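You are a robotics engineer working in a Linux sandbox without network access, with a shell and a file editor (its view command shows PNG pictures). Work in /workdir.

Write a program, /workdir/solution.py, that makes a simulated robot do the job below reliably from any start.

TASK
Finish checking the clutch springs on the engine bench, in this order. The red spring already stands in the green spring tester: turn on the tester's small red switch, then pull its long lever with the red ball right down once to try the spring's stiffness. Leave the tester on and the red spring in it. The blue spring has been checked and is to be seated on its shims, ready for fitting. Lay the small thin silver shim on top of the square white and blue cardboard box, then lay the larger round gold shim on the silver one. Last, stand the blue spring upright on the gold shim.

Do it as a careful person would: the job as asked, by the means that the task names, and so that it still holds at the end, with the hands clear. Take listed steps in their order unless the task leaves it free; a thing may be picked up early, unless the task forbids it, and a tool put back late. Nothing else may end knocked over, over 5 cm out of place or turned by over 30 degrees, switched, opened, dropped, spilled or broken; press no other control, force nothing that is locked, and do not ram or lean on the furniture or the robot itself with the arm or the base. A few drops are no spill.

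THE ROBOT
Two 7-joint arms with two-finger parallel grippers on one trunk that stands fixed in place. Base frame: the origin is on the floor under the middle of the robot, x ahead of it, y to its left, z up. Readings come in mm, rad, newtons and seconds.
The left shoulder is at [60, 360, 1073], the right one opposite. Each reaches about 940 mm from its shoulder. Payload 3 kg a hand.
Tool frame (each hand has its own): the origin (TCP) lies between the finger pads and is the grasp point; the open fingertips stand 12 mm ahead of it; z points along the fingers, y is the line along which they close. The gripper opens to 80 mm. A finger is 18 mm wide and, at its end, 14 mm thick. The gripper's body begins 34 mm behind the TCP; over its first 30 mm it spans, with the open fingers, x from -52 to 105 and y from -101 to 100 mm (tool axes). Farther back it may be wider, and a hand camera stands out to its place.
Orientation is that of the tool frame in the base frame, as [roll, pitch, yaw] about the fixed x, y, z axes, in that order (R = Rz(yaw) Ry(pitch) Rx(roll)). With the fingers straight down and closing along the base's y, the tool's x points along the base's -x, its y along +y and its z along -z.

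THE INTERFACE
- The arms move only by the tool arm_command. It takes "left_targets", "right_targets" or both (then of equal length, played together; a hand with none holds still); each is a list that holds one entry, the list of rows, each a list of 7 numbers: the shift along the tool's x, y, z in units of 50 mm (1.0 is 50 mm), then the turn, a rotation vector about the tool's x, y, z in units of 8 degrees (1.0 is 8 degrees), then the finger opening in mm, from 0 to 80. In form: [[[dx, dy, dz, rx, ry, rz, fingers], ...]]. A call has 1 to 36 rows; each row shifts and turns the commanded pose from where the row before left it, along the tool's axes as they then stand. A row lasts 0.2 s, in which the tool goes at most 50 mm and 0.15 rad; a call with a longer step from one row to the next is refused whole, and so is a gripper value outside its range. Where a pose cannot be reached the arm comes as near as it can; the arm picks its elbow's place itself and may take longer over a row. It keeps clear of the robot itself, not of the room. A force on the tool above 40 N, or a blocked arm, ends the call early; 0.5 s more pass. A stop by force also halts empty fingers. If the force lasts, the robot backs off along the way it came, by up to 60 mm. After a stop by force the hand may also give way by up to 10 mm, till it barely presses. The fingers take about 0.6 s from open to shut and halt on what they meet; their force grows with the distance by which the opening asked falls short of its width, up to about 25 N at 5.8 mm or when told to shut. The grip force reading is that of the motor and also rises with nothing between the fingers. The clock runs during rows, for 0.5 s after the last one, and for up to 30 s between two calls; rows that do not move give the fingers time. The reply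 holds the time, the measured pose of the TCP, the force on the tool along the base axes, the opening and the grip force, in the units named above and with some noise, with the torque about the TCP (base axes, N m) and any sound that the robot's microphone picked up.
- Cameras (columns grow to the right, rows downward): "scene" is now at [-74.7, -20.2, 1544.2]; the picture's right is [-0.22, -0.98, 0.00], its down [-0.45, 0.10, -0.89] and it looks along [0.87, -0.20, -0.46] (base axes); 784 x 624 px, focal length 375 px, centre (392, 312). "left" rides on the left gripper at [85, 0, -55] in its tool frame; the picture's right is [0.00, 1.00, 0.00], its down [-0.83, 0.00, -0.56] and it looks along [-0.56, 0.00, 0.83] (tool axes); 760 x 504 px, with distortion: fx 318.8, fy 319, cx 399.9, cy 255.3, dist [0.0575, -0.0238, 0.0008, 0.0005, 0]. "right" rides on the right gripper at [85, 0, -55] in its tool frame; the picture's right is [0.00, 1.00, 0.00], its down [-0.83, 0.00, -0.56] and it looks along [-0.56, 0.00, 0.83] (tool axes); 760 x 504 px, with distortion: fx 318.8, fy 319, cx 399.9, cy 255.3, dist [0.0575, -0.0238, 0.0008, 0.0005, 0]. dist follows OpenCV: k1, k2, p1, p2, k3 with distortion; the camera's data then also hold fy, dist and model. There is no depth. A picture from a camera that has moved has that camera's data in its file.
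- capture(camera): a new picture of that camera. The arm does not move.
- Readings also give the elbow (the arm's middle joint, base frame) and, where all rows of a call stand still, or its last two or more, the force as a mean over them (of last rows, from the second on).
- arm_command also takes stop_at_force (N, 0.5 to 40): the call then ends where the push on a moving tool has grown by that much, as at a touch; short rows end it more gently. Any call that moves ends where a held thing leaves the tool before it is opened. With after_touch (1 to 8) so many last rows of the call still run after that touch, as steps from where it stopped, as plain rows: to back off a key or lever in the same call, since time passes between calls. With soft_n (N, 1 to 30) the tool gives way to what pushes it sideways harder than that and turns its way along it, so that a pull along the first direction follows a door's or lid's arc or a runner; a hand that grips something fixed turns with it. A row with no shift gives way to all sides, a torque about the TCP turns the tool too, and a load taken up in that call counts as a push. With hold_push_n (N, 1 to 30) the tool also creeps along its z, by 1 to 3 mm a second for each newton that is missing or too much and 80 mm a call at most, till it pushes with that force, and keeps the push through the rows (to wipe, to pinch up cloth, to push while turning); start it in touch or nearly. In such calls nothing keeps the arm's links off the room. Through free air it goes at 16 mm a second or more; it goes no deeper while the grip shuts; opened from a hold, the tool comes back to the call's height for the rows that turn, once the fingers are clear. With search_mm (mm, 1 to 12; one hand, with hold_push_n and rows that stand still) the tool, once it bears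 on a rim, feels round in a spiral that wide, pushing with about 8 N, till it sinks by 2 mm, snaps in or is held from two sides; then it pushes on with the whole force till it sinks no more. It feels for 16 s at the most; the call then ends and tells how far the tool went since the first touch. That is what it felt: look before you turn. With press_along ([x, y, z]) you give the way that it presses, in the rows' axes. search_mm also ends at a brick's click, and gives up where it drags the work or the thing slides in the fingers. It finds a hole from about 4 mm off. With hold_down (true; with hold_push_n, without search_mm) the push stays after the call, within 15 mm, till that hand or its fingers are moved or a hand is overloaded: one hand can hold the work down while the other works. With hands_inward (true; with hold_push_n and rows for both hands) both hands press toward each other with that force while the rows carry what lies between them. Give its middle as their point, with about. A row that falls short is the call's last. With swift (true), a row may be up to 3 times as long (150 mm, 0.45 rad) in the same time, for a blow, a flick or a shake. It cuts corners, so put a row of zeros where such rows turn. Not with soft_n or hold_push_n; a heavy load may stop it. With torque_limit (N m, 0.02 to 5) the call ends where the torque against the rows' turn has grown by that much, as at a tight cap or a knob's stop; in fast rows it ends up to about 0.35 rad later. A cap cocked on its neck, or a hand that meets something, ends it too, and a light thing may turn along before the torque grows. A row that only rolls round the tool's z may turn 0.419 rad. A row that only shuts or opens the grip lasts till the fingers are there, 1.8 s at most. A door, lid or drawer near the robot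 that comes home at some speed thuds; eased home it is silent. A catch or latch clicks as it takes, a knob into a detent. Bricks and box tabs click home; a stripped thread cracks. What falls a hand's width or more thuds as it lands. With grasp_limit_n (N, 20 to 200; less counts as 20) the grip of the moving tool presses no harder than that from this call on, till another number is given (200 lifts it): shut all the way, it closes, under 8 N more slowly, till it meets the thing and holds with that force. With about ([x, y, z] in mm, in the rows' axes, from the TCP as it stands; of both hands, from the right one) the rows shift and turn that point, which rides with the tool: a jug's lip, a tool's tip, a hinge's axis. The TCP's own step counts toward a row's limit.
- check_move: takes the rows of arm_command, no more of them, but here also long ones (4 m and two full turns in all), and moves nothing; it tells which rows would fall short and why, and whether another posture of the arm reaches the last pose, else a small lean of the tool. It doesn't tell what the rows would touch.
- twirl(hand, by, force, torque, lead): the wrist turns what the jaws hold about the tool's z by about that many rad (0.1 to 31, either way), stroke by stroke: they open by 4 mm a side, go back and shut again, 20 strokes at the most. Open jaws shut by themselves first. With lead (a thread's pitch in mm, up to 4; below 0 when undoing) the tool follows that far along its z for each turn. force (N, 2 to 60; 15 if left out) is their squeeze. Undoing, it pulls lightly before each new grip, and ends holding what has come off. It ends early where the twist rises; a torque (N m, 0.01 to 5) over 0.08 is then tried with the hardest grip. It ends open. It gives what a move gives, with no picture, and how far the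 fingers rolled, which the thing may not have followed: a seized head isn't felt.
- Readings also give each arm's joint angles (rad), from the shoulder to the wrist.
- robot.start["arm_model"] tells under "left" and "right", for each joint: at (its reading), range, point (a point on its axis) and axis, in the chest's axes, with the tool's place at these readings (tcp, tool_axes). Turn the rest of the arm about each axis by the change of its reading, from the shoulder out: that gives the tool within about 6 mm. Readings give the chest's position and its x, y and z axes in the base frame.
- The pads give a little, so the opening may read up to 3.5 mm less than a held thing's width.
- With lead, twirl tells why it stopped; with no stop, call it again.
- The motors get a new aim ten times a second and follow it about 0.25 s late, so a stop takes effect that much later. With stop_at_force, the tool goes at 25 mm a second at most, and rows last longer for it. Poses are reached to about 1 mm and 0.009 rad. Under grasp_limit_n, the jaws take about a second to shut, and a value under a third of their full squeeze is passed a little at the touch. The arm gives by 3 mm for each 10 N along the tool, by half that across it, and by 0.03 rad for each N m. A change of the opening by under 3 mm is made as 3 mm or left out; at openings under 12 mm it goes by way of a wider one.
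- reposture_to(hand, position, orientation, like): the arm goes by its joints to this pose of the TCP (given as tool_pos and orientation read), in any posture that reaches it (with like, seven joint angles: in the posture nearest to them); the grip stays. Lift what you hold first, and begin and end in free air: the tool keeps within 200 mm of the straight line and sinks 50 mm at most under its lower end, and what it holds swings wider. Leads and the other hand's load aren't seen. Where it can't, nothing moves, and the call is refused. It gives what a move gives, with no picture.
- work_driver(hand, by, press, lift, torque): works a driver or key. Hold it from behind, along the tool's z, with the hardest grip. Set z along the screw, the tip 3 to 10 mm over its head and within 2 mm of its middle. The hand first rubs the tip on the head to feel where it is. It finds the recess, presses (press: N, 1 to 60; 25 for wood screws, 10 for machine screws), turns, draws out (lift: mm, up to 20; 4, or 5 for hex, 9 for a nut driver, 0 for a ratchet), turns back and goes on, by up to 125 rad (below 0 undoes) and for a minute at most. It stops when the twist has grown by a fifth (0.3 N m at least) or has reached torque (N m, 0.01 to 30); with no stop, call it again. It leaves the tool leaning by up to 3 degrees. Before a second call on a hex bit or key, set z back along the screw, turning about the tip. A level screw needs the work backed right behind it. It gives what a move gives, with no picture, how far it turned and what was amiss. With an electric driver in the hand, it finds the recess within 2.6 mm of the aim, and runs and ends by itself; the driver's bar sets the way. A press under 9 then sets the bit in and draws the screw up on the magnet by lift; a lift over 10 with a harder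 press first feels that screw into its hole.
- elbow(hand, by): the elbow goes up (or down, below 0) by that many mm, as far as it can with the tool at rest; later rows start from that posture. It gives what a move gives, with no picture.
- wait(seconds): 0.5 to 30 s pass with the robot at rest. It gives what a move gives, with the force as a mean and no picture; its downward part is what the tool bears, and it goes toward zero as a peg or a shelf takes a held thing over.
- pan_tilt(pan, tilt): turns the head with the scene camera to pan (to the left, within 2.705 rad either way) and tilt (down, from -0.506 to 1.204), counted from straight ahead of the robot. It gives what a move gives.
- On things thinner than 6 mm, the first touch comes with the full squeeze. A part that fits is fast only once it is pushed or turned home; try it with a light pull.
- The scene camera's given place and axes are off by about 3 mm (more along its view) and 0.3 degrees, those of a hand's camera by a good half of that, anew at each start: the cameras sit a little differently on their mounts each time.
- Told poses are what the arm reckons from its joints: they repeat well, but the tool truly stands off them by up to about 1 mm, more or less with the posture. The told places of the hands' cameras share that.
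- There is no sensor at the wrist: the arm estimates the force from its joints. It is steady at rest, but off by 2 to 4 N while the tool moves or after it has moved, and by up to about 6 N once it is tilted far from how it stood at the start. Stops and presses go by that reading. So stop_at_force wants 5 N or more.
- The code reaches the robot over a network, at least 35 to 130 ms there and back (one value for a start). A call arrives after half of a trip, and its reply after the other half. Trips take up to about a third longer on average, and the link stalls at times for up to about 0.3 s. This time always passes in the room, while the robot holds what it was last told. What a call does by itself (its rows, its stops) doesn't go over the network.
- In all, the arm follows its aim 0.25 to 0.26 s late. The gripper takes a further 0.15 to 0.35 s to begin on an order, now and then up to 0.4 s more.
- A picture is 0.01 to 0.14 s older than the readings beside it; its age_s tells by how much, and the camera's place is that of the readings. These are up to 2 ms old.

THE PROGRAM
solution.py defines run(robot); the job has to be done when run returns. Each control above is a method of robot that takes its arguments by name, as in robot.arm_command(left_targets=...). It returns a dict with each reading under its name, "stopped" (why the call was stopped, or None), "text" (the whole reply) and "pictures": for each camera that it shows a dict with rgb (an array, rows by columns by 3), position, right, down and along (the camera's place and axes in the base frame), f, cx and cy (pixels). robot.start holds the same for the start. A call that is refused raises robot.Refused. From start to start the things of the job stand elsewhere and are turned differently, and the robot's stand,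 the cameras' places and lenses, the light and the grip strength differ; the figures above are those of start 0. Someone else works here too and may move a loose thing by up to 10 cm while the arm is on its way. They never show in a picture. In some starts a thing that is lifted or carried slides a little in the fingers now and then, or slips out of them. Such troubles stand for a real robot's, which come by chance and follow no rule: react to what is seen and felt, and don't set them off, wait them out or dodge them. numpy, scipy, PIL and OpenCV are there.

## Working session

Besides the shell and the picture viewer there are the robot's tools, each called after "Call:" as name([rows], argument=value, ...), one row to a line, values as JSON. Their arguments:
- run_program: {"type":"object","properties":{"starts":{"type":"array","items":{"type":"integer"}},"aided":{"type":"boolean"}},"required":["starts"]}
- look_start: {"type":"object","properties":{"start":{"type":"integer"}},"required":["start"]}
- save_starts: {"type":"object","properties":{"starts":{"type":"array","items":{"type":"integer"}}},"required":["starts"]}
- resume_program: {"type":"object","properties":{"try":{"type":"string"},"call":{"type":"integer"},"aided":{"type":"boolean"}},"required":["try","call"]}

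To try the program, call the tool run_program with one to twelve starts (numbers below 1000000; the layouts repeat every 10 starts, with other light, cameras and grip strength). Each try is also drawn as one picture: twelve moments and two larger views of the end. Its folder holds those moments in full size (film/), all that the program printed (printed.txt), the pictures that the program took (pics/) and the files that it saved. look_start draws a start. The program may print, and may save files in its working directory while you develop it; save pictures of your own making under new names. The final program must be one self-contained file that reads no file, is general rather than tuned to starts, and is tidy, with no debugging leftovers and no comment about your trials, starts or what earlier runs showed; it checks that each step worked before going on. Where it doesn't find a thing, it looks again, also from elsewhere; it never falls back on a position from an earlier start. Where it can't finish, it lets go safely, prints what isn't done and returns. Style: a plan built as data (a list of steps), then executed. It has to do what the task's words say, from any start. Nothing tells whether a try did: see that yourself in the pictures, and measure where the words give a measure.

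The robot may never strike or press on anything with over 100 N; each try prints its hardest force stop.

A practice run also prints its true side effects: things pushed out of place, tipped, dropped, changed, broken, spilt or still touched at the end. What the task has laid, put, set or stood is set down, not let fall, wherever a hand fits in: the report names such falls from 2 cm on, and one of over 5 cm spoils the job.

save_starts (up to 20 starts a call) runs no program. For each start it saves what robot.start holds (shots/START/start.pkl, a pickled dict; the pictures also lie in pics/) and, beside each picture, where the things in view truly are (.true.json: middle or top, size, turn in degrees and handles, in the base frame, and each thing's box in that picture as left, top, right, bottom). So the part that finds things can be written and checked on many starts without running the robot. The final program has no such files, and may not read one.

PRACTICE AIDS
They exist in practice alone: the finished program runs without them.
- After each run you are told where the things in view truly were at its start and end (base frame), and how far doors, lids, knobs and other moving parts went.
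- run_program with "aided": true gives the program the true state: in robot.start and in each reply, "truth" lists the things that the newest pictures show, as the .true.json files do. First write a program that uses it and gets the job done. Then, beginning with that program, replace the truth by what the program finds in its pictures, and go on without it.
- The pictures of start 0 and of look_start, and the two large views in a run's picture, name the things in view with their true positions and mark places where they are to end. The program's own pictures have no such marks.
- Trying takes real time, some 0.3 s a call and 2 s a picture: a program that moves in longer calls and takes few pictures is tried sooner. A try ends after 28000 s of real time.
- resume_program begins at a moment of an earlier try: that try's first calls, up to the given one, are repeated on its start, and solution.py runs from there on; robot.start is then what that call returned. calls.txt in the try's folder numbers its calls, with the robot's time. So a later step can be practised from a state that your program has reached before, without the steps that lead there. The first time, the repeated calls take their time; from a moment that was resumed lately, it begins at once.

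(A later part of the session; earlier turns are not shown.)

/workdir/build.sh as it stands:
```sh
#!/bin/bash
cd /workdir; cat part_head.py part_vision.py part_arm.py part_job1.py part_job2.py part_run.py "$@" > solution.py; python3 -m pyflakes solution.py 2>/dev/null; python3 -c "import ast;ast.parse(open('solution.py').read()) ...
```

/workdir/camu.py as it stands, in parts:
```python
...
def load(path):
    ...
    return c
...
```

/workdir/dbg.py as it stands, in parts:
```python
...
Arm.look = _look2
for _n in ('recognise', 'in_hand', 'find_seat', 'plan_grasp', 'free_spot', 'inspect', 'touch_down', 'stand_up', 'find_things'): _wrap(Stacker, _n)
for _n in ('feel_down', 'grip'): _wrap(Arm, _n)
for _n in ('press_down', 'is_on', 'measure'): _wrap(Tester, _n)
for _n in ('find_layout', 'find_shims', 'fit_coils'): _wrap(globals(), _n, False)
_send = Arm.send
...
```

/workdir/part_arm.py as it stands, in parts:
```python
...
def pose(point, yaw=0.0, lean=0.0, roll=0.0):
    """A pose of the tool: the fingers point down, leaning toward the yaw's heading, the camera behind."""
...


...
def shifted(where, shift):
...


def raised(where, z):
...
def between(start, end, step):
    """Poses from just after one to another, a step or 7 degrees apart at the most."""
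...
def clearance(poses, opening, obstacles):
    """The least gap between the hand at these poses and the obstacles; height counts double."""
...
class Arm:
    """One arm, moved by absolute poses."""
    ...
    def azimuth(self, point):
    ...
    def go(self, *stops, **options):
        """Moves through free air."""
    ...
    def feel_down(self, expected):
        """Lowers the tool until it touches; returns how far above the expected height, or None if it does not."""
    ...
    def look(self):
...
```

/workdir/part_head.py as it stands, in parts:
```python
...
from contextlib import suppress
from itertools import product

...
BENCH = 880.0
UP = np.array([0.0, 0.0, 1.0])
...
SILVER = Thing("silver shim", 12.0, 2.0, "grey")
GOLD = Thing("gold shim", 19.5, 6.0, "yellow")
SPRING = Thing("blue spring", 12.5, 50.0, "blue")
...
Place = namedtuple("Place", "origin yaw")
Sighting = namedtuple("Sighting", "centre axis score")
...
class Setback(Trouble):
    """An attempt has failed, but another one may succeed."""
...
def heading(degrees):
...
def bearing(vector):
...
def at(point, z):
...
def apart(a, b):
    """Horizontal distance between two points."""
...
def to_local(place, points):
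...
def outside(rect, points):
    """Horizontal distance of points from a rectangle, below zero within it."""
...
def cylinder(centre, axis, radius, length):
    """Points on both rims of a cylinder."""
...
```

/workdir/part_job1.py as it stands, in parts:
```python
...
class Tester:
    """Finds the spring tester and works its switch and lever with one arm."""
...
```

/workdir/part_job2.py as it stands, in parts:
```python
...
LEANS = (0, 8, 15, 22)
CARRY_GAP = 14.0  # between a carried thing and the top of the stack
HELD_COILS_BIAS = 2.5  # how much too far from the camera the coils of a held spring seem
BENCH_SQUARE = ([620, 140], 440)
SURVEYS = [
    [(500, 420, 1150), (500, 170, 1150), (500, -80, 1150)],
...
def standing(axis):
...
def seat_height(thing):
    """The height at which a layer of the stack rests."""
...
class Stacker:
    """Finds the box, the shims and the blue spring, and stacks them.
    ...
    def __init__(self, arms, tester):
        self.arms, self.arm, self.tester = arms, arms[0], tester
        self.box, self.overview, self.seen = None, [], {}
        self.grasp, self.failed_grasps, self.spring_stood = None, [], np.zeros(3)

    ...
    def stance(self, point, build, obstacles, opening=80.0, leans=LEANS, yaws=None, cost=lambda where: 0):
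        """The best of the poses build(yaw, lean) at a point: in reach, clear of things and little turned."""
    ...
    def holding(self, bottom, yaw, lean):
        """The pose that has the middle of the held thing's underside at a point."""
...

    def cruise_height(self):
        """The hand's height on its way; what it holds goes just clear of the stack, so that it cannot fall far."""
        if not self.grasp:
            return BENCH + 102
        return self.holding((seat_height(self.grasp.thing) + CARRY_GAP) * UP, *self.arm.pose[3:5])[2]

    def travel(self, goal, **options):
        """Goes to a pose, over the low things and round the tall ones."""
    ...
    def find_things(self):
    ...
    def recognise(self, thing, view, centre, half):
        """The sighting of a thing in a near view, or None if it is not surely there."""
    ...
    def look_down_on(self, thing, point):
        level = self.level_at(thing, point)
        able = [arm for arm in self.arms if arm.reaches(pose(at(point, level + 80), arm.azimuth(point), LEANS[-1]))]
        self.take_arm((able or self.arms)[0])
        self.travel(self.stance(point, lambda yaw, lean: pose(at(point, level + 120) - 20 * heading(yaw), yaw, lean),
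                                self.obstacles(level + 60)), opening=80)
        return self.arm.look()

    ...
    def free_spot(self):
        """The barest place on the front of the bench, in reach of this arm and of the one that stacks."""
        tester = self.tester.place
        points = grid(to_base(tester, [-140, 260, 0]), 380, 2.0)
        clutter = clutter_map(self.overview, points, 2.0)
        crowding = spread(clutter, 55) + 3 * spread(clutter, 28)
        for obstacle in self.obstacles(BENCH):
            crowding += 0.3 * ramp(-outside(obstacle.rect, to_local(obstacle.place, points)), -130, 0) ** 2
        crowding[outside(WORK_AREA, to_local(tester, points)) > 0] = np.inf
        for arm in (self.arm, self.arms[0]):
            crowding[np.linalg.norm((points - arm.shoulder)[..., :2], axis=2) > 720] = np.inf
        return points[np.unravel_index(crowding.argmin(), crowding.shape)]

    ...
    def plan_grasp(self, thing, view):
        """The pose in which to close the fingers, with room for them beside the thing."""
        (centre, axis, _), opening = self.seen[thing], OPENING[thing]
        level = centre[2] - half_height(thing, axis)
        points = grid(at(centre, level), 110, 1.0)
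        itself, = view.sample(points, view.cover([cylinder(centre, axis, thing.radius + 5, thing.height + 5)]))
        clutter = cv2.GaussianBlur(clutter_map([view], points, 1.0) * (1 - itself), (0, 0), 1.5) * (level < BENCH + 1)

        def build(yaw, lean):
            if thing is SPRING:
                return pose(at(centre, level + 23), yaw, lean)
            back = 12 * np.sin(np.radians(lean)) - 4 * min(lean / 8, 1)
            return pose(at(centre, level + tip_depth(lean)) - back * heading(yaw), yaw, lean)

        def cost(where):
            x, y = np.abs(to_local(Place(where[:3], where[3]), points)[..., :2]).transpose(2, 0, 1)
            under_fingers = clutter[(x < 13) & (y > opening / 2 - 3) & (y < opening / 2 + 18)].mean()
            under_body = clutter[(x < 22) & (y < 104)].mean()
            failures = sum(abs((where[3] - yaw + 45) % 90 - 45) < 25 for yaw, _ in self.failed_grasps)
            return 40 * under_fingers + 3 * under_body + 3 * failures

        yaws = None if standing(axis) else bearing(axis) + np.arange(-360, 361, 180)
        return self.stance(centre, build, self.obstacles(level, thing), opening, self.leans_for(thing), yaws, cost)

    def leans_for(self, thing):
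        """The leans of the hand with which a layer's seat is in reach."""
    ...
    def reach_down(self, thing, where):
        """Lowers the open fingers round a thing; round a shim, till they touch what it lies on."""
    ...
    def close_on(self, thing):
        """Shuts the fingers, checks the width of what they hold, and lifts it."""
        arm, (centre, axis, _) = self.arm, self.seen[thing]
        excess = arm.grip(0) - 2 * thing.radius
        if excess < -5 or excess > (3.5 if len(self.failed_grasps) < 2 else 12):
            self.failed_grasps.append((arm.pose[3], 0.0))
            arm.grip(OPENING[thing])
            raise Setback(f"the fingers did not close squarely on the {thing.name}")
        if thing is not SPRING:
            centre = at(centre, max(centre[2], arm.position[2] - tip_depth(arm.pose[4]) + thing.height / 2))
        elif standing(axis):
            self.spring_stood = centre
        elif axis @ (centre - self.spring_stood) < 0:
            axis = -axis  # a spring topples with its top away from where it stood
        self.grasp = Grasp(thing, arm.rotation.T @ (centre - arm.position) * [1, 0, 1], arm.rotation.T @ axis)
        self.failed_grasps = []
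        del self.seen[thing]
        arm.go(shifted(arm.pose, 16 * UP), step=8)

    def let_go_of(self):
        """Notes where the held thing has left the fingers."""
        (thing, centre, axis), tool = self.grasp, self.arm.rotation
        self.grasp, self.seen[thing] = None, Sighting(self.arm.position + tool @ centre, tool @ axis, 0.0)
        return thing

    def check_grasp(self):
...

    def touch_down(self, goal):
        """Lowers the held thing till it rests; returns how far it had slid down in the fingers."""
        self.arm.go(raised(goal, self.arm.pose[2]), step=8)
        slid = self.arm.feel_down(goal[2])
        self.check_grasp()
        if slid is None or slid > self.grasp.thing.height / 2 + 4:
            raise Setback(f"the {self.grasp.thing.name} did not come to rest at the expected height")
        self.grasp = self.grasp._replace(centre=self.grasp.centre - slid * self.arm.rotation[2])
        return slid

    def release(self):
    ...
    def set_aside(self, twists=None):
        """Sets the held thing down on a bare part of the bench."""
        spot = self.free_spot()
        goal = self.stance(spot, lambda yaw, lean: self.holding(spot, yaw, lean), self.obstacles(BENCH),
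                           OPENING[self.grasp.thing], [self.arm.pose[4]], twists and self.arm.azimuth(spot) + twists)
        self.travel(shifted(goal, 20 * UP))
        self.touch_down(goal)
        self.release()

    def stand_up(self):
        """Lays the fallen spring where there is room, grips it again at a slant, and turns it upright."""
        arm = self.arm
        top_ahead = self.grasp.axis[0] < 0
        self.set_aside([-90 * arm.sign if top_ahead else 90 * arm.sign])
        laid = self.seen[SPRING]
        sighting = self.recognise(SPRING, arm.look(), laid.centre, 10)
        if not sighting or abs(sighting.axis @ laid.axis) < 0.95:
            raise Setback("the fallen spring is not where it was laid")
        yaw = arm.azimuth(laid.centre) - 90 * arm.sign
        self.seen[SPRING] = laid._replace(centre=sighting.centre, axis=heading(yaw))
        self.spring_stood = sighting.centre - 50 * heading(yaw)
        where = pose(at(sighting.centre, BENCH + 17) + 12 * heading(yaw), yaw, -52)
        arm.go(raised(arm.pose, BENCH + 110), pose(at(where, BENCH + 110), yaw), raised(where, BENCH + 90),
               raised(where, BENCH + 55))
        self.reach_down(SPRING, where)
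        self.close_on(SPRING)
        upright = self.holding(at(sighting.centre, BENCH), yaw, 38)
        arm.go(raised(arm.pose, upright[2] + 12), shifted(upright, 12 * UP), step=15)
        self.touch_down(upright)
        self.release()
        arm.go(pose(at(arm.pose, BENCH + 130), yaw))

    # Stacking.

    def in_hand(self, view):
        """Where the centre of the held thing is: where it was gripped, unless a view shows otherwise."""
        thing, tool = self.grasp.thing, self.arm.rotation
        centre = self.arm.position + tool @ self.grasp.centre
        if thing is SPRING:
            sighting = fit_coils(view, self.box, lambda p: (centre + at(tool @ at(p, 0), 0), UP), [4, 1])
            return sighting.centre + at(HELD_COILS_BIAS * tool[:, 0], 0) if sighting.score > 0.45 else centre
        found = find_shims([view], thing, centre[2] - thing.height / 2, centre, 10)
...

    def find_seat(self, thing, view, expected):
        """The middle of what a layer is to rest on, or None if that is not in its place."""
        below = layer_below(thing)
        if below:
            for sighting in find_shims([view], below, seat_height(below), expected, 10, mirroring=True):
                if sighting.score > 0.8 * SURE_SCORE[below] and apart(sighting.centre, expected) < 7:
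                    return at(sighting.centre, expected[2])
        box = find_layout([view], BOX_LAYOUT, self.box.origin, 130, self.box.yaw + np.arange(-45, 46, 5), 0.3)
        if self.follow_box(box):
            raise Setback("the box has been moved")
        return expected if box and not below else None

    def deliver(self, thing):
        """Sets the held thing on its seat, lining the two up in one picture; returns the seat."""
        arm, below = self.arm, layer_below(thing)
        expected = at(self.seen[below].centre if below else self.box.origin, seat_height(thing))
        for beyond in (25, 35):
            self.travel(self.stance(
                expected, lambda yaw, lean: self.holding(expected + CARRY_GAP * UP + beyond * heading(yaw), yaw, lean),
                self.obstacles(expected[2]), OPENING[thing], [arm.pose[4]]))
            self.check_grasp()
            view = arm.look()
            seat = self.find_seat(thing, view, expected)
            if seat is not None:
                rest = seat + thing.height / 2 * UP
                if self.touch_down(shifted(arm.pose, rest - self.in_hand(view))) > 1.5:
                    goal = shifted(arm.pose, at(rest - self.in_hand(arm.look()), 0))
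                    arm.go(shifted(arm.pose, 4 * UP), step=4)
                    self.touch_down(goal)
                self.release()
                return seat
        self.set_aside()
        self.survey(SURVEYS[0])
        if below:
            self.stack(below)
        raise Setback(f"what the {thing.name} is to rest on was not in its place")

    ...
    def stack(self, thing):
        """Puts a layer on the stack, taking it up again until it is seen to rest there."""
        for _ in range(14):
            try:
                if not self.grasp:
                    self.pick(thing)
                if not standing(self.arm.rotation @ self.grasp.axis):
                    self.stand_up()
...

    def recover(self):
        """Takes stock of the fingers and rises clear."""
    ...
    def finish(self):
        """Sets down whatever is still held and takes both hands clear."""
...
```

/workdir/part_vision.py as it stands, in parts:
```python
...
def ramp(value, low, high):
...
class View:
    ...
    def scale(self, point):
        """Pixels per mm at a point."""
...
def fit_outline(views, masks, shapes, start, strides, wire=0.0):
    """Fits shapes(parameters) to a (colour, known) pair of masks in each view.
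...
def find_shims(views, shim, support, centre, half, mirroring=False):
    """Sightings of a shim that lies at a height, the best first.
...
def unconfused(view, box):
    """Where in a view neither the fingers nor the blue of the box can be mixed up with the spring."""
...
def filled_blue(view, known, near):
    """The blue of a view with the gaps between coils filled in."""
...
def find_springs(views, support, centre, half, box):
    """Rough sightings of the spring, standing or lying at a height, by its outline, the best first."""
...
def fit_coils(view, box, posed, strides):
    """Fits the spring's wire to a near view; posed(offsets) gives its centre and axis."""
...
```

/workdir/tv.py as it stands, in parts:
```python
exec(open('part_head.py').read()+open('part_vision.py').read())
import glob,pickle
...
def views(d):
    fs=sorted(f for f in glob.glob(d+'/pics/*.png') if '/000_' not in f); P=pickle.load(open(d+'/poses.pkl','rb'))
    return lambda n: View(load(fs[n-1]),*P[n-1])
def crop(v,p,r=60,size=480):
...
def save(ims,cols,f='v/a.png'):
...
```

```bash
cd /workdir && python3 - <<'E'
s=open('part_job2.py').read()
def rep(a,b,n=1):
    global s
    assert s.count(a)==n,(a,s.count(a))
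    s=s.replace(a,b)
rep('''CARRY_GAP = 14.0  # between a carried thing and the top of the stack
''','''CARRY_GAP = 14.0  # between a carried thing and the top of the stack
BENCH_GAP = 32.0  # between the carried spring and the bench
TIPPING_LEANS = (-38.0, 25.3)  # of the hand, from the spring's lying to its point of balance
''')
rep('''self.grasp, self.failed_grasps, self.spring_stood = None, [], np.zeros(3)''','''self.grasp, self.failed_grasps = None, []''')
rep('''    def cruise_height(self):
        """The hand's height on its way; what it holds goes just clear of the stack, so that it cannot fall far."""
        if not self.grasp:
            return BENCH + 102
        return self.holding((seat_height(self.grasp.thing) + CARRY_GAP) * UP, *self.arm.pose[3:5])[2]
''','''    def held_centre(self):
        return self.arm.position + self.arm.rotation @ self.grasp.centre

    def held_axis(self):
        return self.arm.rotation @ self.grasp.axis

    def cruise_height(self):
        """The hand's height on its way; what it holds goes just clear of the stack, so that it cannot fall far."""
        if not self.grasp:
            return BENCH + 102
        return self.holding((seat_height(self.grasp.thing) + CARRY_GAP) * UP, *self.arm.pose[3:5])[2]
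''')
rep('''            crowding += 0.3 * ramp(-outside(obstacle.rect, to_local(obstacle.place, points)), -130, 0) ** 2
''','''            crowding += ramp(-outside(obstacle.rect, to_local(obstacle.place, points)), -130, -30)
''')
rep('''        yaws = None if standing(axis) else bearing(axis) + np.arange(-360, 361, 180)
        return self.stance(centre, build, self.obstacles(level, thing), opening, self.leans_for(thing), yaws, cost)
''','''        leans, yaws = (self.leans_for(thing), None) if standing(axis) else (LEANS, bearing(axis) + np.arange(-360, 361, 180))
        return self.stance(centre, build, self.obstacles(level, thing), opening, leans, yaws, cost)
''')
rep('''        elif standing(axis):
            self.spring_stood = centre
        elif axis @ (centre - self.spring_stood) < 0:
            axis = -axis  # a spring topples with its top away from where it stood
''','')
rep('''        (thing, centre, axis), tool = self.grasp, self.arm.rotation
        self.grasp, self.seen[thing] = None, Sighting(self.arm.position + tool @ centre, tool @ axis, 0.0)
        return thing
''','''        thing = self.grasp.thing
        self.seen[thing] = Sighting(self.held_centre(), self.held_axis(), 0.0)
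        self.grasp = None
        return thing
''')
rep('''    def touch_down(self, goal):
        """Lowers the held thing till it rests; returns how far it had slid down in the fingers."""
        self.arm.go(raised(goal, self.arm.pose[2]), step=8)
        slid = self.arm.feel_down(goal[2])
        self.check_grasp()
        if slid is None or slid > self.grasp.thing.height / 2 + 4:
''','''    def see_grasp(self, view):
        """Corrects where the held thing is in the fingers by a view; returns how far it has slid down."""
        thing, tool, centre = self.grasp.thing, self.arm.rotation, self.held_centre()
        if thing is SPRING:
            def fit(slid):
                return fit_coils(view, self.box, lambda p: (centre + at(tool @ at(p, 0), -slid), self.held_axis()), [4, 1])

            best = max(map(fit, (0, 10, 20, 30)), key=lambda sighting: sighting.score)
            shift = best.centre + at(HELD_COILS_BIAS * tool[:, 0], 0) - centre if best.score > 0.45 else np.zeros(3)
        else:
            found = find_shims([view], thing, centre[2] - thing.height / 2, centre, 10)
            sure = found and found[0].score > 0.33 and apart(found[0].centre, centre) > 4.5
            shift = found[0].centre - centre if sure else np.zeros(3)
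        self.grasp = self.grasp._replace(centre=self.grasp.centre + shift @ tool)
        return -shift[2]

    def carry(self, goal):
        """Takes the held thing to a pose.

        As far as there is room, the spring goes so low that it stays between the fingers if it slips.
        """
        arm, obstacles = self.arm, self.obstacles(BENCH)
        height = self.holding((BENCH + BENCH_GAP) * UP, *arm.pose[3:5])[2]
        way = [raised(where, height) for where in (arm.pose, *between(arm.pose, goal, 10))]
        low = list(takewhile(lambda where: self.grasp.thing is SPRING and clearance([where], 25, obstacles) > 25, way))
        if len(low) == len(way):
            return arm.go(low[0], low[-1], goal, step=30)
        if low:
            arm.go(low[0], low[-1], raised(low[-1], self.cruise_height()), step=30)
            self.check_grasp()
            if self.see_grasp(arm.look()) > 5:
                self.touch_down(self.holding(at(self.held_centre(), BENCH), *arm.pose[3:5]))
                self.release()
                raise Setback("the spring has slid in the fingers")
        self.travel(goal)

    def touch_down(self, goal):
        """Lowers the held thing till it rests; returns how far it had slid down in the fingers."""
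        height = max(self.arm.pose[2], goal[2] + 8)
        self.arm.go(raised(self.arm.pose, height), raised(goal, height), step=8)
        slid = self.arm.feel_down(goal[2])
        self.check_grasp()
        if slid is None or slid > 0.7 * self.grasp.thing.height + 3.5:
''')
rep('''        self.travel(shifted(goal, 20 * UP))
''','''        self.carry(shifted(goal, BENCH_GAP * UP))
''')
a=s.index('    def stand_up(self):'); b=s.index('    def find_seat(')
s=s[:a]+'''    def stand_up(self):
        """Lays the fallen spring crosswise where there is room, and tries to stand it on one end, then on the other."""
        arm = self.arm
        self.set_aside([-90, 90])
        for twist in (90, -90):
            laid = self.seen[SPRING].centre
            arm.go(raised(arm.pose, BENCH + 105), pose(at(laid, BENCH + 105), arm.pose[3]))
            sighting = self.recognise(SPRING, arm.look(), laid, 30)
            yaw = arm.azimuth(laid) + twist * arm.sign
            if not sighting or abs(sighting.axis @ heading(yaw)) < 0.9:
                return
            self.seen[SPRING] = sighting
            self.tip_up(yaw + (bearing(sighting.axis) - yaw + 90) % 180 - 90)

    def tip_up(self, yaw):
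        """Raises one end of the lying spring to the point of balance, and lets go.

        Its ends look alike, but it is heavier toward its foot: on that it rights itself, on its head it falls back.
        """
        arm, centre = self.arm, self.seen[SPRING].centre
        where = pose(at(centre, BENCH + 17), yaw, TIPPING_LEANS[0])
        arm.go(pose(at(where, BENCH + 105), yaw), raised(where, BENCH + 90), raised(where, BENCH + 55))
        self.reach_down(SPRING, where)
        self.close_on(SPRING)
        balanced = self.holding(at(centre - SPRING.height / 2 * heading(yaw), BENCH + 3), yaw, TIPPING_LEANS[1])
        arm.go(shifted(balanced, 9 * UP), step=15)
        self.touch_down(balanced)
        self.release()

    # Stacking.

'''+s[b:]
rep('''            self.travel(self.stance(
                expected, lambda yaw, lean: self.holding(expected + CARRY_GAP''','''            self.carry(self.stance(
                expected, lambda yaw, lean: self.holding(expected + CARRY_GAP''')
rep('''                if self.touch_down(shifted(arm.pose, rest - self.in_hand(view))) > 1.5:
                    goal = shifted(arm.pose, at(rest - self.in_hand(arm.look()), 0))
                    arm.go(shifted(arm.pose, 4 * UP), step=4)
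                    self.touch_down(goal)
''','''                self.see_grasp(view)
                if self.touch_down(shifted(arm.pose, rest - self.held_centre())) > 1.5:
                    self.see_grasp(arm.look())
                    self.touch_down(shifted(arm.pose, rest - self.held_centre()))
''')
rep('''        for _ in range(14):''','''        for _ in range(20):''')
rep('''                if not standing(self.arm.rotation @ self.grasp.axis):''','''                if abs(self.held_axis()[2]) < 0.95:''')
open('part_job2.py','w').write(s)
h=open('part_head.py').read().replace('from itertools import product','from itertools import product, takewhile'); open('part_head.py','w').write(h)
d=open('dbg.py').read().replace("'in_hand', 'find_seat'","'see_grasp', 'find_seat'").replace("'stand_up', 'find_things'","'stand_up', 'tip_up', 'find_things'")
d=d.replace("for _n in ('find_layout', 'find_shims', 'fit_coils')","for _n in ('find_layout', 'find_shims', 'fit_coils')")
open('dbg.py','w').write(d)
E
sed -n 56,110p runs/015_start32/trace.txt | cut -c1-150 | grep -v "^find_shims"
```

```text
plan_grasp blue spring view21 -> [530.7 -68.8 903.  -12.3  15.    0. ]
fit_coils  -> S([545.3 -72.3 892.5] -19 0.49)
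fit_coils  -> S([532.  -68.5 905. ] up 0.81)
recognise blue spring view22 [530.7 -68.8 905. ] 10 -> S([532.  -68.5 905. ] up 0.81)
grip 0 -> 24.50
STOP [658.4  12.3 975.1] stopped in row 8 (left hand): the held thing left the tool; the commanded pose is now the measured one
fit_coils  -> S([695.4  62.5 905. ] up 0.36)
fit_coils  -> S([700.8  65.7 892.5] 123 0.48)
recognise blue spring view23 [658.1  12.4 977. ] 20 -> None
fit_coils  -> S([825.6 165.  950.5] 36 0.00)
fit_coils  -> S([570.6   3.4 905. ] up 0.32)
fit_coils  -> S([575.8  -7.9 892.5] -13 0.74)
recognise blue spring view23 [658.1  12.4 977. ] 120 -> S([575.8  -7.9 892.5] -13 0.74)
fit_coils  -> S([564.9  -0.9 905. ] up 0.45)
fit_coils  -> S([574.6  -7.3 892.5] -13 0.78)
recognise blue spring view24 [575.8  -7.9 892.5] 20 -> S([574.6  -7.3 892.5] -13 0.78)
plan_grasp blue spring view24 -> [574.6  -7.3 903.  -12.6  15.    0. ]
fit_coils  -> S([562.6  -4.3 905. ] up 0.47)
fit_coils  -> S([575.3  -6.7 892.5] -12 0.79)
recognise blue spring view25 [574.6  -7.3 892.5] 10 -> S([575.3  -6.7 892.5] -12 0.79)
grip 0 -> 24.50
free_spot  -> [617.7 282.  880. ]
feel_down 903.20 -> 0.00
touch_down [617.7 282.1 903.2 -98.   15.    0. ] -> 0.00
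grip 54.00 -> 54.50
fit_coils  -> S([619.3 295.1 905. ] up 0.45)
fit_coils  -> S([617.8 282.7 892.5] 81 0.76)
recognise blue spring view26 [617.9 282.  892.5] 10 -> S([617.8 282.7 892.5] 81 0.76)
grip 0 -> 24.50
feel_down 917.43 -> 0.77
touch_down [618.4 286.9 917.4 -98.   38.    0. ] -> 0.77
grip 54.00 -> 54.50
stand_up  -> None
fit_coils  -> S([632.1 282.2 892.5] -3 0.57)
fit_coils  -> S([619.9 282.9 905. ] up 0.79)
recognise blue spring view27 [618.1 282.1 905. ] 20 -> S([619.9 282.9 905. ] up 0.79)
plan_grasp blue spring view27 -> [619.9 282.9 903.   -7.8  15.    0. ]
fit_coils  -> S([632.  280.9 892.5] -13 0.48)
fit_coils  -> S([620.  282.8 905. ] up 0.83)
recognise blue spring view28 [619.9 282.9 905. ] 10 -> S([620.  282.8 905. ] up 0.83)
grip 0 -> 24.50
find_seat blue spring view29 [792. 120. 938.] -> [792.5 119.5 938. ]
fit_coils  -> S([817.8 113.7 977.2] up 0.70)
in_hand view29 -> [815.5 114.4 977.2]
feel_down 961.00 -> -0.00
touch_down [792.2 117.5 961.  -18.2  15.    0. ] -> -0.00
grip 54.00 -> 53.50
fit_coils  -> S([806.5 114.4 950.5] -12 0.55)
fit_coils  -> S([793.5 117.3 963. ] up 0.76)
recognise blue spring view30 [792.5 119.5 938. ] 10 -> S([793.5 117.3 963. ] up 0.76)
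inspect blue spring [792.5 119.5 938. ] -> None
```

```bash
cd /workdir && python3 - <<'E'
s=open('part_job2.py').read()
a='''                    self.see_grasp(arm.look())
                    self.touch_down(shifted(arm.pose, rest - self.held_centre()))
'''
assert a in s
s=s.replace(a,'''                    self.see_grasp(arm.look())
                    self.touch_down(shifted(arm.pose, at(rest - self.held_centre(), 0)))
''')
open('part_job2.py','w').write(s)
E
grep -n "inspect\|find_seat" runs/015_start32/trace.txt | cut -c1-150
cat > tail_common.py <<'E'

def _resume(robot, tester_place):
    left, right = Arm(robot, "left"), Arm(robot, "right")
    for a in (left, right):
        M = a.rotation @ np.diag([-1.0, 1.0, -1.0])
        yaw, pitch, _ = Rotation.from_matrix(M).as_euler("ZYX", degrees=True)
        a.pose = pose(a.position, yaw, -pitch); a.opening = a.width
    tester = Tester(right); tester.place = tester_place
    return Stacker([left, right], tester)
E
cat > tail1.py <<'E'

def run(robot):
    st = _resume(robot, Place(np.array([783., -171, 880]), 0.4))
    st.arm.opening = 80
    st.recover()
    st.find_things()
    st.seen[SILVER] = Sighting(np.array([792., 120, 931]), UP, 1); st.seen[GOLD] = Sighting(np.array([792.5, 119.5, 935]), UP, 1)
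    try:
        st.stack(SPRING)
    except Trouble as t: print('TROUBLE', t)
    st.finish()
E
./build.sh dbg.py tail_common.py tail1.py; sed -n 108,118p runs/015_start32/calls.txt
```

```text
19:find_seat silver shim view13 [791. 120. 930.] -> [791. 120. 930.]
27:inspect silver shim [791. 120. 930.] -> None
44:find_seat gold shim view19 [792. 119. 932.] -> [793.5 119.  932. ]
52:inspect gold shim [793.5 119.  932. ] -> None
98:find_seat blue spring view29 [792. 120. 938.] -> [792.5 119.5 938. ]
107:inspect blue spring [792.5 119.5 938. ] -> None
108 196.4 s arm_command
109 197.9 s arm_command
110 198.9 s arm_command
111 201.2 s arm_command
112 202.5 s arm_command
113 204.9 s arm_command
114 205.0 s capture
115 207.8 s arm_command
116 207.9 s capture
117 210.6 s arm_command
118 210.7 s capture
```

Call:
resume_program(try="015_start32", call=116)

```text
start 32: the program ran to its end; ended at 335 s after 70 calls; force stops 0; side effects: none; picture: runs/020_start32/film.png
truly, at the start (base frame, mm): spring tester switch middle [768.0, -170.0, 902.0], turned to 0.0 degrees (shut 0.0, open 90.0); spring tester lever middle [872.0, -165.0, 1183.0], turned to -0.0 degrees (shut 0.0, open 80.0); 2.00 mm valve shim middle [642.0, 123.0, 881.0], turned 145.0 degrees; clutch kit box middle [786.0, 119.0, 905.0], turned -158.0 degrees; ride height shim middle [680.0, 421.0, 883.0], turned 107.0 degrees; clutch spring middle [530.0, -69.0, 892.0], turned -10.0 degrees
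truly, at the end (base frame, mm): spring tester switch middle [768.0, -170.0, 902.0], turned to 90.0 degrees (shut 0.0, open 90.0); spring tester lever middle [872.0, -165.0, 1183.0], turned to -0.0 degrees (shut 0.0, open 80.0); clutch kit box middle [786.0, 119.0, 905.0], turned -158.0 degrees; ride height shim middle [791.0, 119.0, 935.0], turned 81.0 degrees; clutch spring middle [795.0, 118.0, 950.0], turned -108.0 degrees; cylinder head middle [633.0, -470.0, 925.0], turned 98.0 degrees; job card pad middle [600.0, 560.0, 884.0], turned -94.0 degrees
truly, parts that move: spring tester switch turns from 0 (shut) to 90 (open) degrees: 0 at the start, 0 to 90 on the way, 90 at the end; spring tester lever turns from 0 (shut) to 80 (open) degrees: -0 at the start, -0 to 73.1 on the way, -0 at the end; upper coils slides from 0 (shut) to 14 (open) mm: -0 at the start, -0 to 14 on the way, -0 at the end; spring tester ram slides from 0 (shut) to 55 (open) mm: -0 at the start, -0 to 50.2 on the way, -0 at the end; keys drawer slides from 0 (shut) to 377 (open) mm: 0 at the start, 0 to 0 on the way, 0 at the end; spanners drawer slides from 0 (shut) to 377 (open) mm: 0 at the start, 0 to 0 on the way, 0 at the end; 2.55 drawer slides from 0 (shut) to 115 (open) mm: -0 at the start, -0 to -0 on the way, -0 at the end; 2.25 drawer slides from 0 (shut) to 115 (open) mm: -0 at the start, -0 to -0 on the way, -0 at the end
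```

```bash
cd /workdir && cat runs/020_start32/printed.txt; grep -v "^find_shims\|^fit_coils" runs/020_start32/trace.txt | cut -c1-150
```

```text
find_layout  -> P([791. 119. 880.] 202.0)
find_things  -> None
recognise blue spring view4 [755.2 514.6 892.5] 20 -> None
recognise blue spring view4 [755.2 514.6 892.5] 120 -> None
find_layout  -> P([791. 119. 880.] 202.0)
recognise blue spring view8 [754.4 449.8 892.5] 20 -> None
recognise blue spring view8 [754.4 449.8 892.5] 120 -> None
recognise blue spring view9 [755.1 514.5 892.5] 20 -> None
recognise blue spring view9 [755.1 514.5 892.5] 120 -> None
recognise blue spring view10 [579.   -8.  892.5] 20 -> S([574.7  -7.4 892.5] -12 0.78)
plan_grasp blue spring view10 -> [574.7  -7.4 903.  -12.4   0.    0. ]
recognise blue spring view11 [574.7  -7.4 892.5] 10 -> S([574.9  -6.9 892.5] -12 0.78)
grip 0 -> 24.50
free_spot  -> [657.2 326.  880. ]
feel_down 903.10 -> -0.10
touch_down [657.2 326.  903.1 -93.3   0.    0. ] -> -0.10
grip 54.00 -> 54.50
recognise blue spring view12 [657.4 325.5 892.5] 30 -> S([657.6 325.2 892.5] 86 0.79)
grip 0 -> 24.60
feel_down 910.46 -> -0.76
touch_down [655.8 296.2 910.5  86.4  25.3   0. ] -> -0.76
grip 54.00 -> 53.60
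tip_up 86.37 -> None
recognise blue spring view13 [656.4 300.1 908. ] 30 -> S([655.  290.3 905. ] up 0.70)
stand_up  -> None
recognise blue spring view14 [656.4 300.1 908. ] 20 -> S([656.8 288.4 905. ] up 0.79)
plan_grasp blue spring view14 -> [656.8 288.4 903.   -6.8  15.    0. ]
recognise blue spring view15 [656.8 288.4 905. ] 10 -> S([657.2 288.3 905. ] up 0.83)
grip 0 -> 24.50
see_grasp view16 -> -0.00
find_seat blue spring view17 [792.5 119.5 938. ] -> [792.5 119.5 938. ]
see_grasp view17 -> -0.00
feel_down 960.80 -> 0.10
touch_down [796.  117.9 960.8 -18.2  15.    0. ] -> 0.10
grip 54.00 -> 53.50
recognise blue spring view18 [792.5 119.5 938. ] 10 -> S([797.3 118.6 963. ] up 0.76)
inspect blue spring [792.5 119.5 938. ] -> None
```

View /workdir/runs/020_start32/film.png

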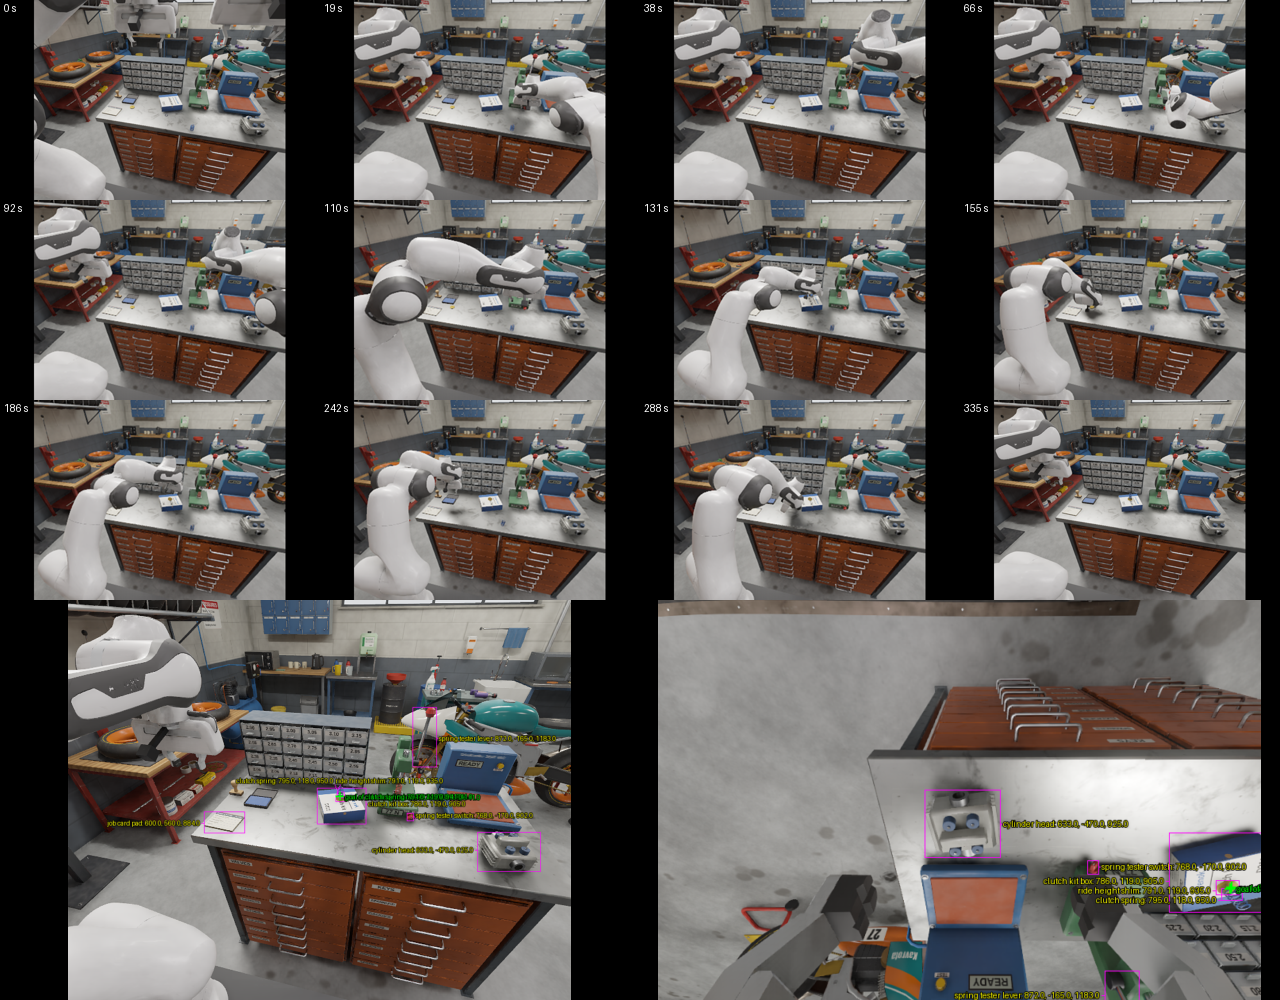

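```bash
cd /workdir && cat > t_sv.py <<'E'
from tv import *
import os
np.set_printoptions(precision=1, suppress=True, linewidth=200)
d='runs/020_start32'
fs=sorted(f for f in glob.glob(d+'/pics/*.png')); print(len(fs),fs[:6])
P=pickle.load(open(d+'/poses.pkl','rb')); print(len(P))
V=views(d)
box=Place(np.array([791.,119,880]),202)
vs=[V(n) for n in (5,6,7)]
for s in find_springs(vs,880,[620,140],440,box)[:14]: print(s.centre,s.axis,round(s.score,2))
ims=[]
for v in vs:
    k=unconfused(v,box); fb=filled_blue(v,k,np.array([620,140,905.]))
    ims+= [v.picture['rgb'],np.dstack([fb*255,v.colours['blue']*255,k*80]).astype(np.uint8)]
save(ims,2)
E
python3 t_sv.py
```

```text
19 ['runs/020_start32/pics/144_left.png', 'runs/020_start32/pics/147_left.png', 'runs/020_start32/pics/149_left.png', 'runs/020_start32/pics/151_left.png', 'runs/020_start32/pics/154_left.png', 'runs/020_start32/pics/156_left.png']
18
[579.6  -8.3 892.5] [ 1.  -0.2 -0. ] 0.92
[579.6  -8.1 892.5] [-1.   0.2  0. ] 0.92
[573.4  -6.3 892.5] [ 1.  -0.2 -0. ] 0.89
[572.6  -6.2 892.5] [-1.   0.2  0. ] 0.89
[579.1  -8.  892.5] [ 1.  -0.2 -0. ] 0.86
[579.   -7.4 892.5] [ 1.  -0.2 -0. ] 0.84
[755.3 449.7 892.5] [ 1.  -0.1 -0. ] 0.73
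[ 803.6 -337.8  892.5] [0.5 0.9 0. ] 0.73
[753.8 514.8 892.5] [ 1.  -0.3 -0. ] 0.68
[759.8 455.9 892.5] [-0.6  0.8  0. ] 0.66
[757.9 454.7 892.5] [-0.7  0.7  0. ] 0.64
[1108.7 -347.5  892.5] [0.4 0.9 0. ] 0.63
[748.2 507.5 892.5] [-0.6  0.8  0. ] 0.63
[ 803.1 -342.5  892.5] [0.4 0.9 0. ] 0.63
```

View /workdir/v/a.png

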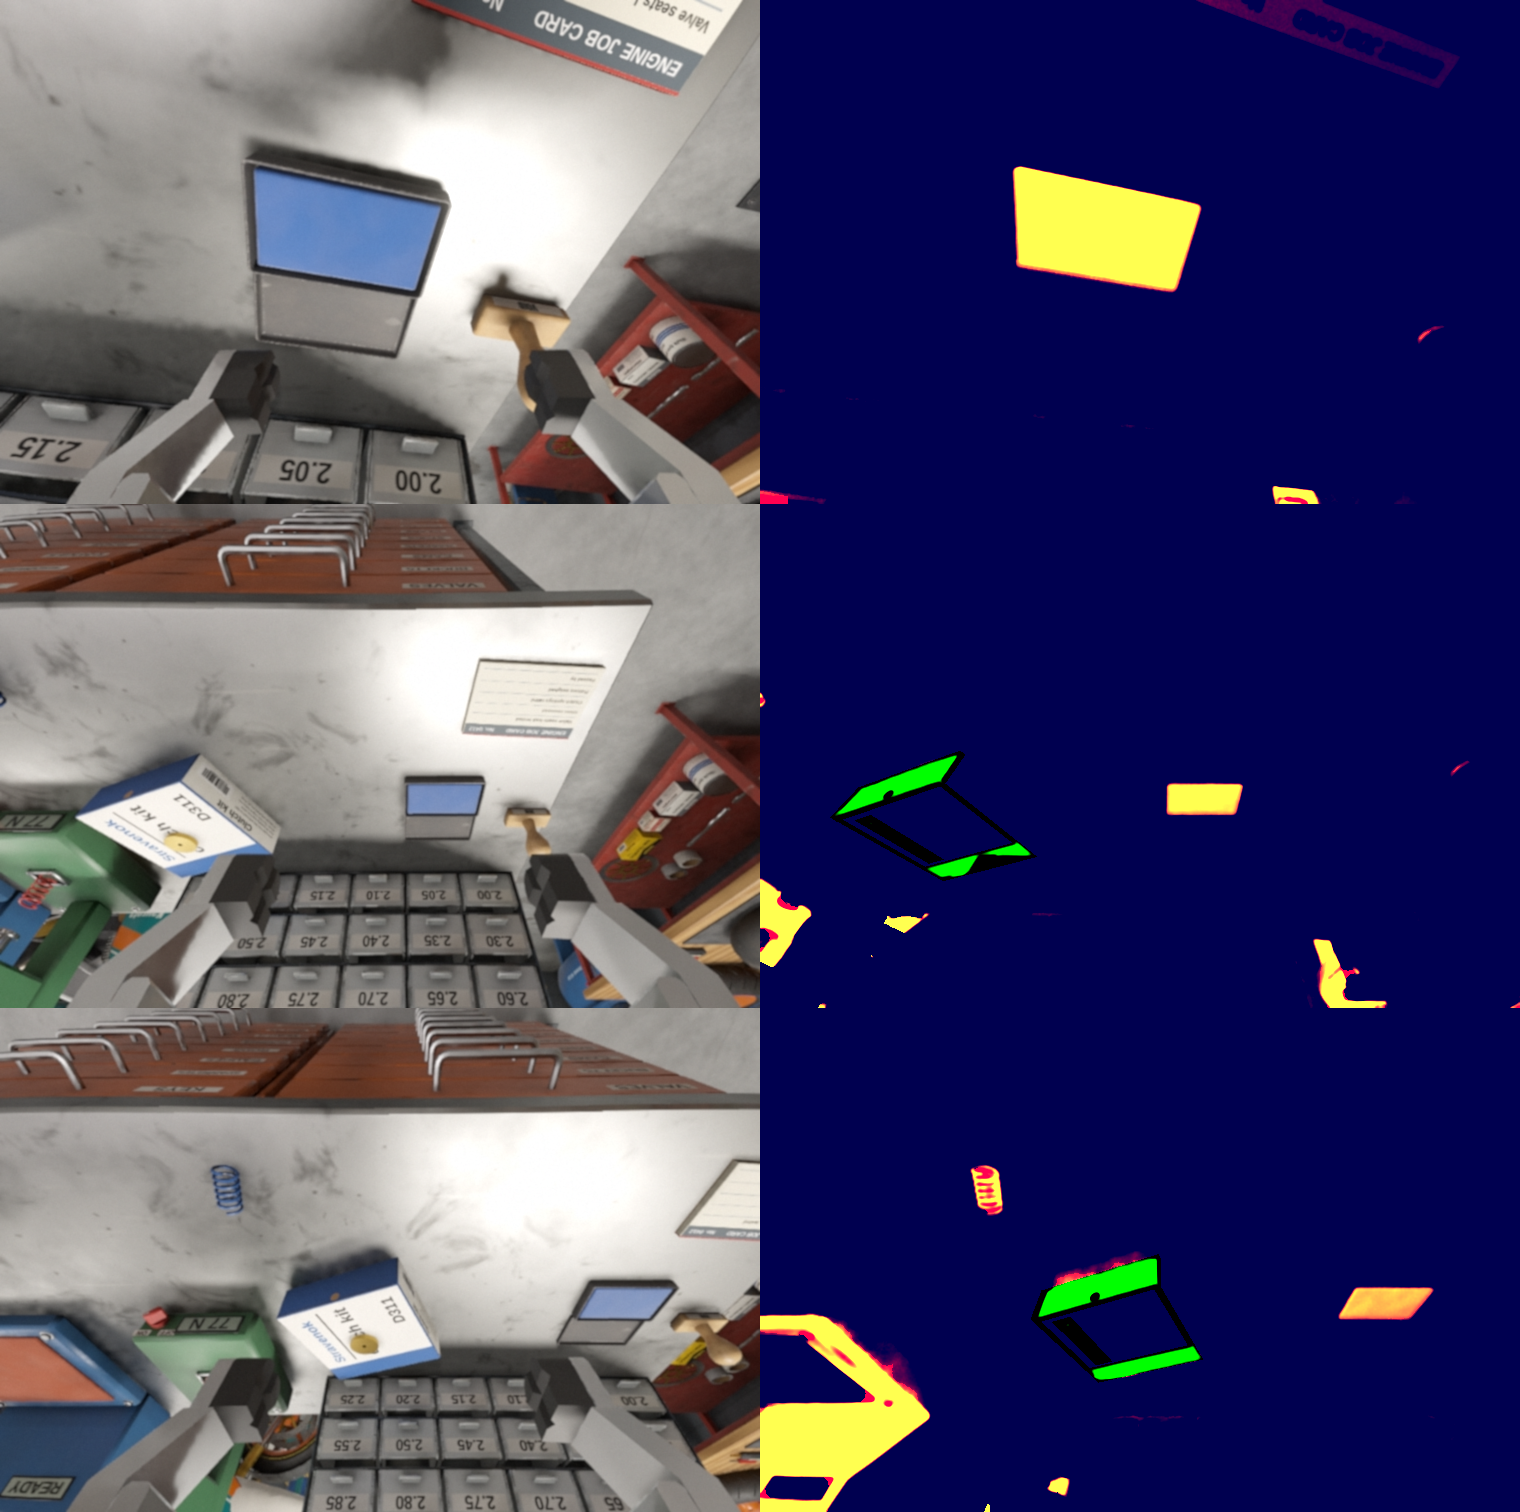

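```bash
cd /workdir && sed -i "s|    return lambda n: View(load(fs\[n-1\]),\*P\[n-1\])|    fs=fs[len(fs)-len(P):]\n    return lambda n: View(load(fs[n-1]),*P[n-1])|" tv.py && cat > t_sv.py <<'E'
from tv import *
np.set_printoptions(precision=1, suppress=True, linewidth=200)
V=views('runs/020_start32')
box=Place(np.array([791.,119,880]),202)
for ns in ((1,2,3),(5,6,7)):
    vs=[V(n) for n in ns]; print([v.eye.round() for v in vs])
    for s in find_springs(vs,880,[620,140],440,box)[:10]: print(s.centre,s.axis,round(s.score,2))
    for v in vs:
        k=unconfused(v,box); fb=filled_blue(v,k,np.array([620,140,905.]))
        print([round(fit_outline([v],[(fb,k)],lambda p:[cylinder(at(p,892.5),heading(p[2]),12.5,48)],[*c,-12],np.array([4,4,20]))[1],2) for c in ((575,-7),(755,450),(755,514))], 9*v.scale(np.array([620,140,905.])),9*v.scale(np.array([575,-7,905.])))
E
python3 t_sv.py
```

```text
[array([ 408.,  -79., 1194.]), array([ 409.,  170., 1193.]), array([ 408.,  420., 1194.])]
[755.2 514.6 892.5] [ 1.  -0.2 -0. ] 0.7
[754.4 450.2 892.5] [ 1.  -0.1 -0. ] 0.7
[578.8  -7.7 892.5] [-1.   0.2  0. ] 0.7
[579.2  -7.8 892.5] [ 1.  -0.2 -0. ] 0.7
[578.7  -7.8 892.5] [ 1.  -0.2 -0. ] 0.7
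[748.8 507.1 892.5] [-0.5  0.8  0. ] 0.66
[745.4 508.  892.5] [-0.3  1.   0. ] 0.66
[758.2 455.2 892.5] [-0.7  0.7  0. ] 0.65
[750.9 457.4 892.5] [-0.4  0.9  0. ] 0.65
[757.6 455.9 892.5] [-0.7  0.7  0. ] 0.65
[np.float64(0.55), 0.0, 0.0] 8.05021344484968 8.790481304586836
[np.float64(0.84), np.float64(0.61), np.float64(0.57)] 8.076756548873878 8.820545341006213
[0.0, np.float64(0.59), np.float64(0.58)] 8.048782150420159 8.786796432692949
[array([ 408.,  420., 1193.]), array([ 408.,  170., 1193.]), array([ 408.,  -79., 1193.])]
[754.4 449.8 892.5] [ 1.  -0.1 -0. ] 0.71
[755.1 514.5 892.5] [ 1.  -0.3 -0. ] 0.71
[579.   -8.  892.5] [ 1.  -0.2 -0. ] 0.69
[579.   -8.  892.5] [ 1.  -0.2 -0. ] 0.69
[579.   -7.9 892.5] [-1.   0.2  0. ] 0.69
[749.  508.2 892.5] [-0.6  0.8  0. ] 0.67
[749.4 506.9 892.5] [-0.5  0.9  0. ] 0.67
[759.  455.8 892.5] [-0.7  0.7  0. ] 0.66
[751.  457.1 892.5] [-0.5  0.9  0. ] 0.65
[ 799.2 -347.2  892.5] [0.2 1.  0. ] 0.64
[0.0, np.float64(0.59), np.float64(0.58)] 8.100456959278407 8.868824850415086
[np.float64(0.84), np.float64(0.61), np.float64(0.57)] 8.062151738057958 8.822839160859806
[np.float64(0.54), 0.0, 0.0] 8.052127224283678 8.812028486451489
```

```bash
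cd /workdir && cat > t_sv.py <<'E'
from tv import *
V=views('runs/020_start32')
box=Place(np.array([791.,119,880]),202)
ims=[]
for n in (1,2):
    v=V(n); k=unconfused(v,box); fb=filled_blue(v,k,np.array([620,140,905.]))
    ims.append(crop(v,[575,-7,892],50,240))
    v.picture['rgb']=np.dstack([fb*255,v.colours['blue']*255,k*80]).astype(np.uint8)
    ims.append(crop(v,[575,-7,892],50,240))
save(ims,4)
from camu import load
p=load('shots/0/pics/000_scene.png')
def back(u,w,z):
    d=p['along']+p['right']*(u-p['cx'])/p['f']+p['down']*(w-p['cy'])/p['f']
    return (p['position']+d*(z-p['position'][2])/d[2]-[730,-220,0]).round()
print(back(443,381,880),back(533,381,880),back(424,345,880),back(432,331,930),back(497,328,930))
E
python3 t_sv.py
```

```text
[   5. -133.  880.] [ -52. -383.  880.] [ 201. -136.  880.] [ 202. -162.  930.] [ 173. -378.  930.]
```

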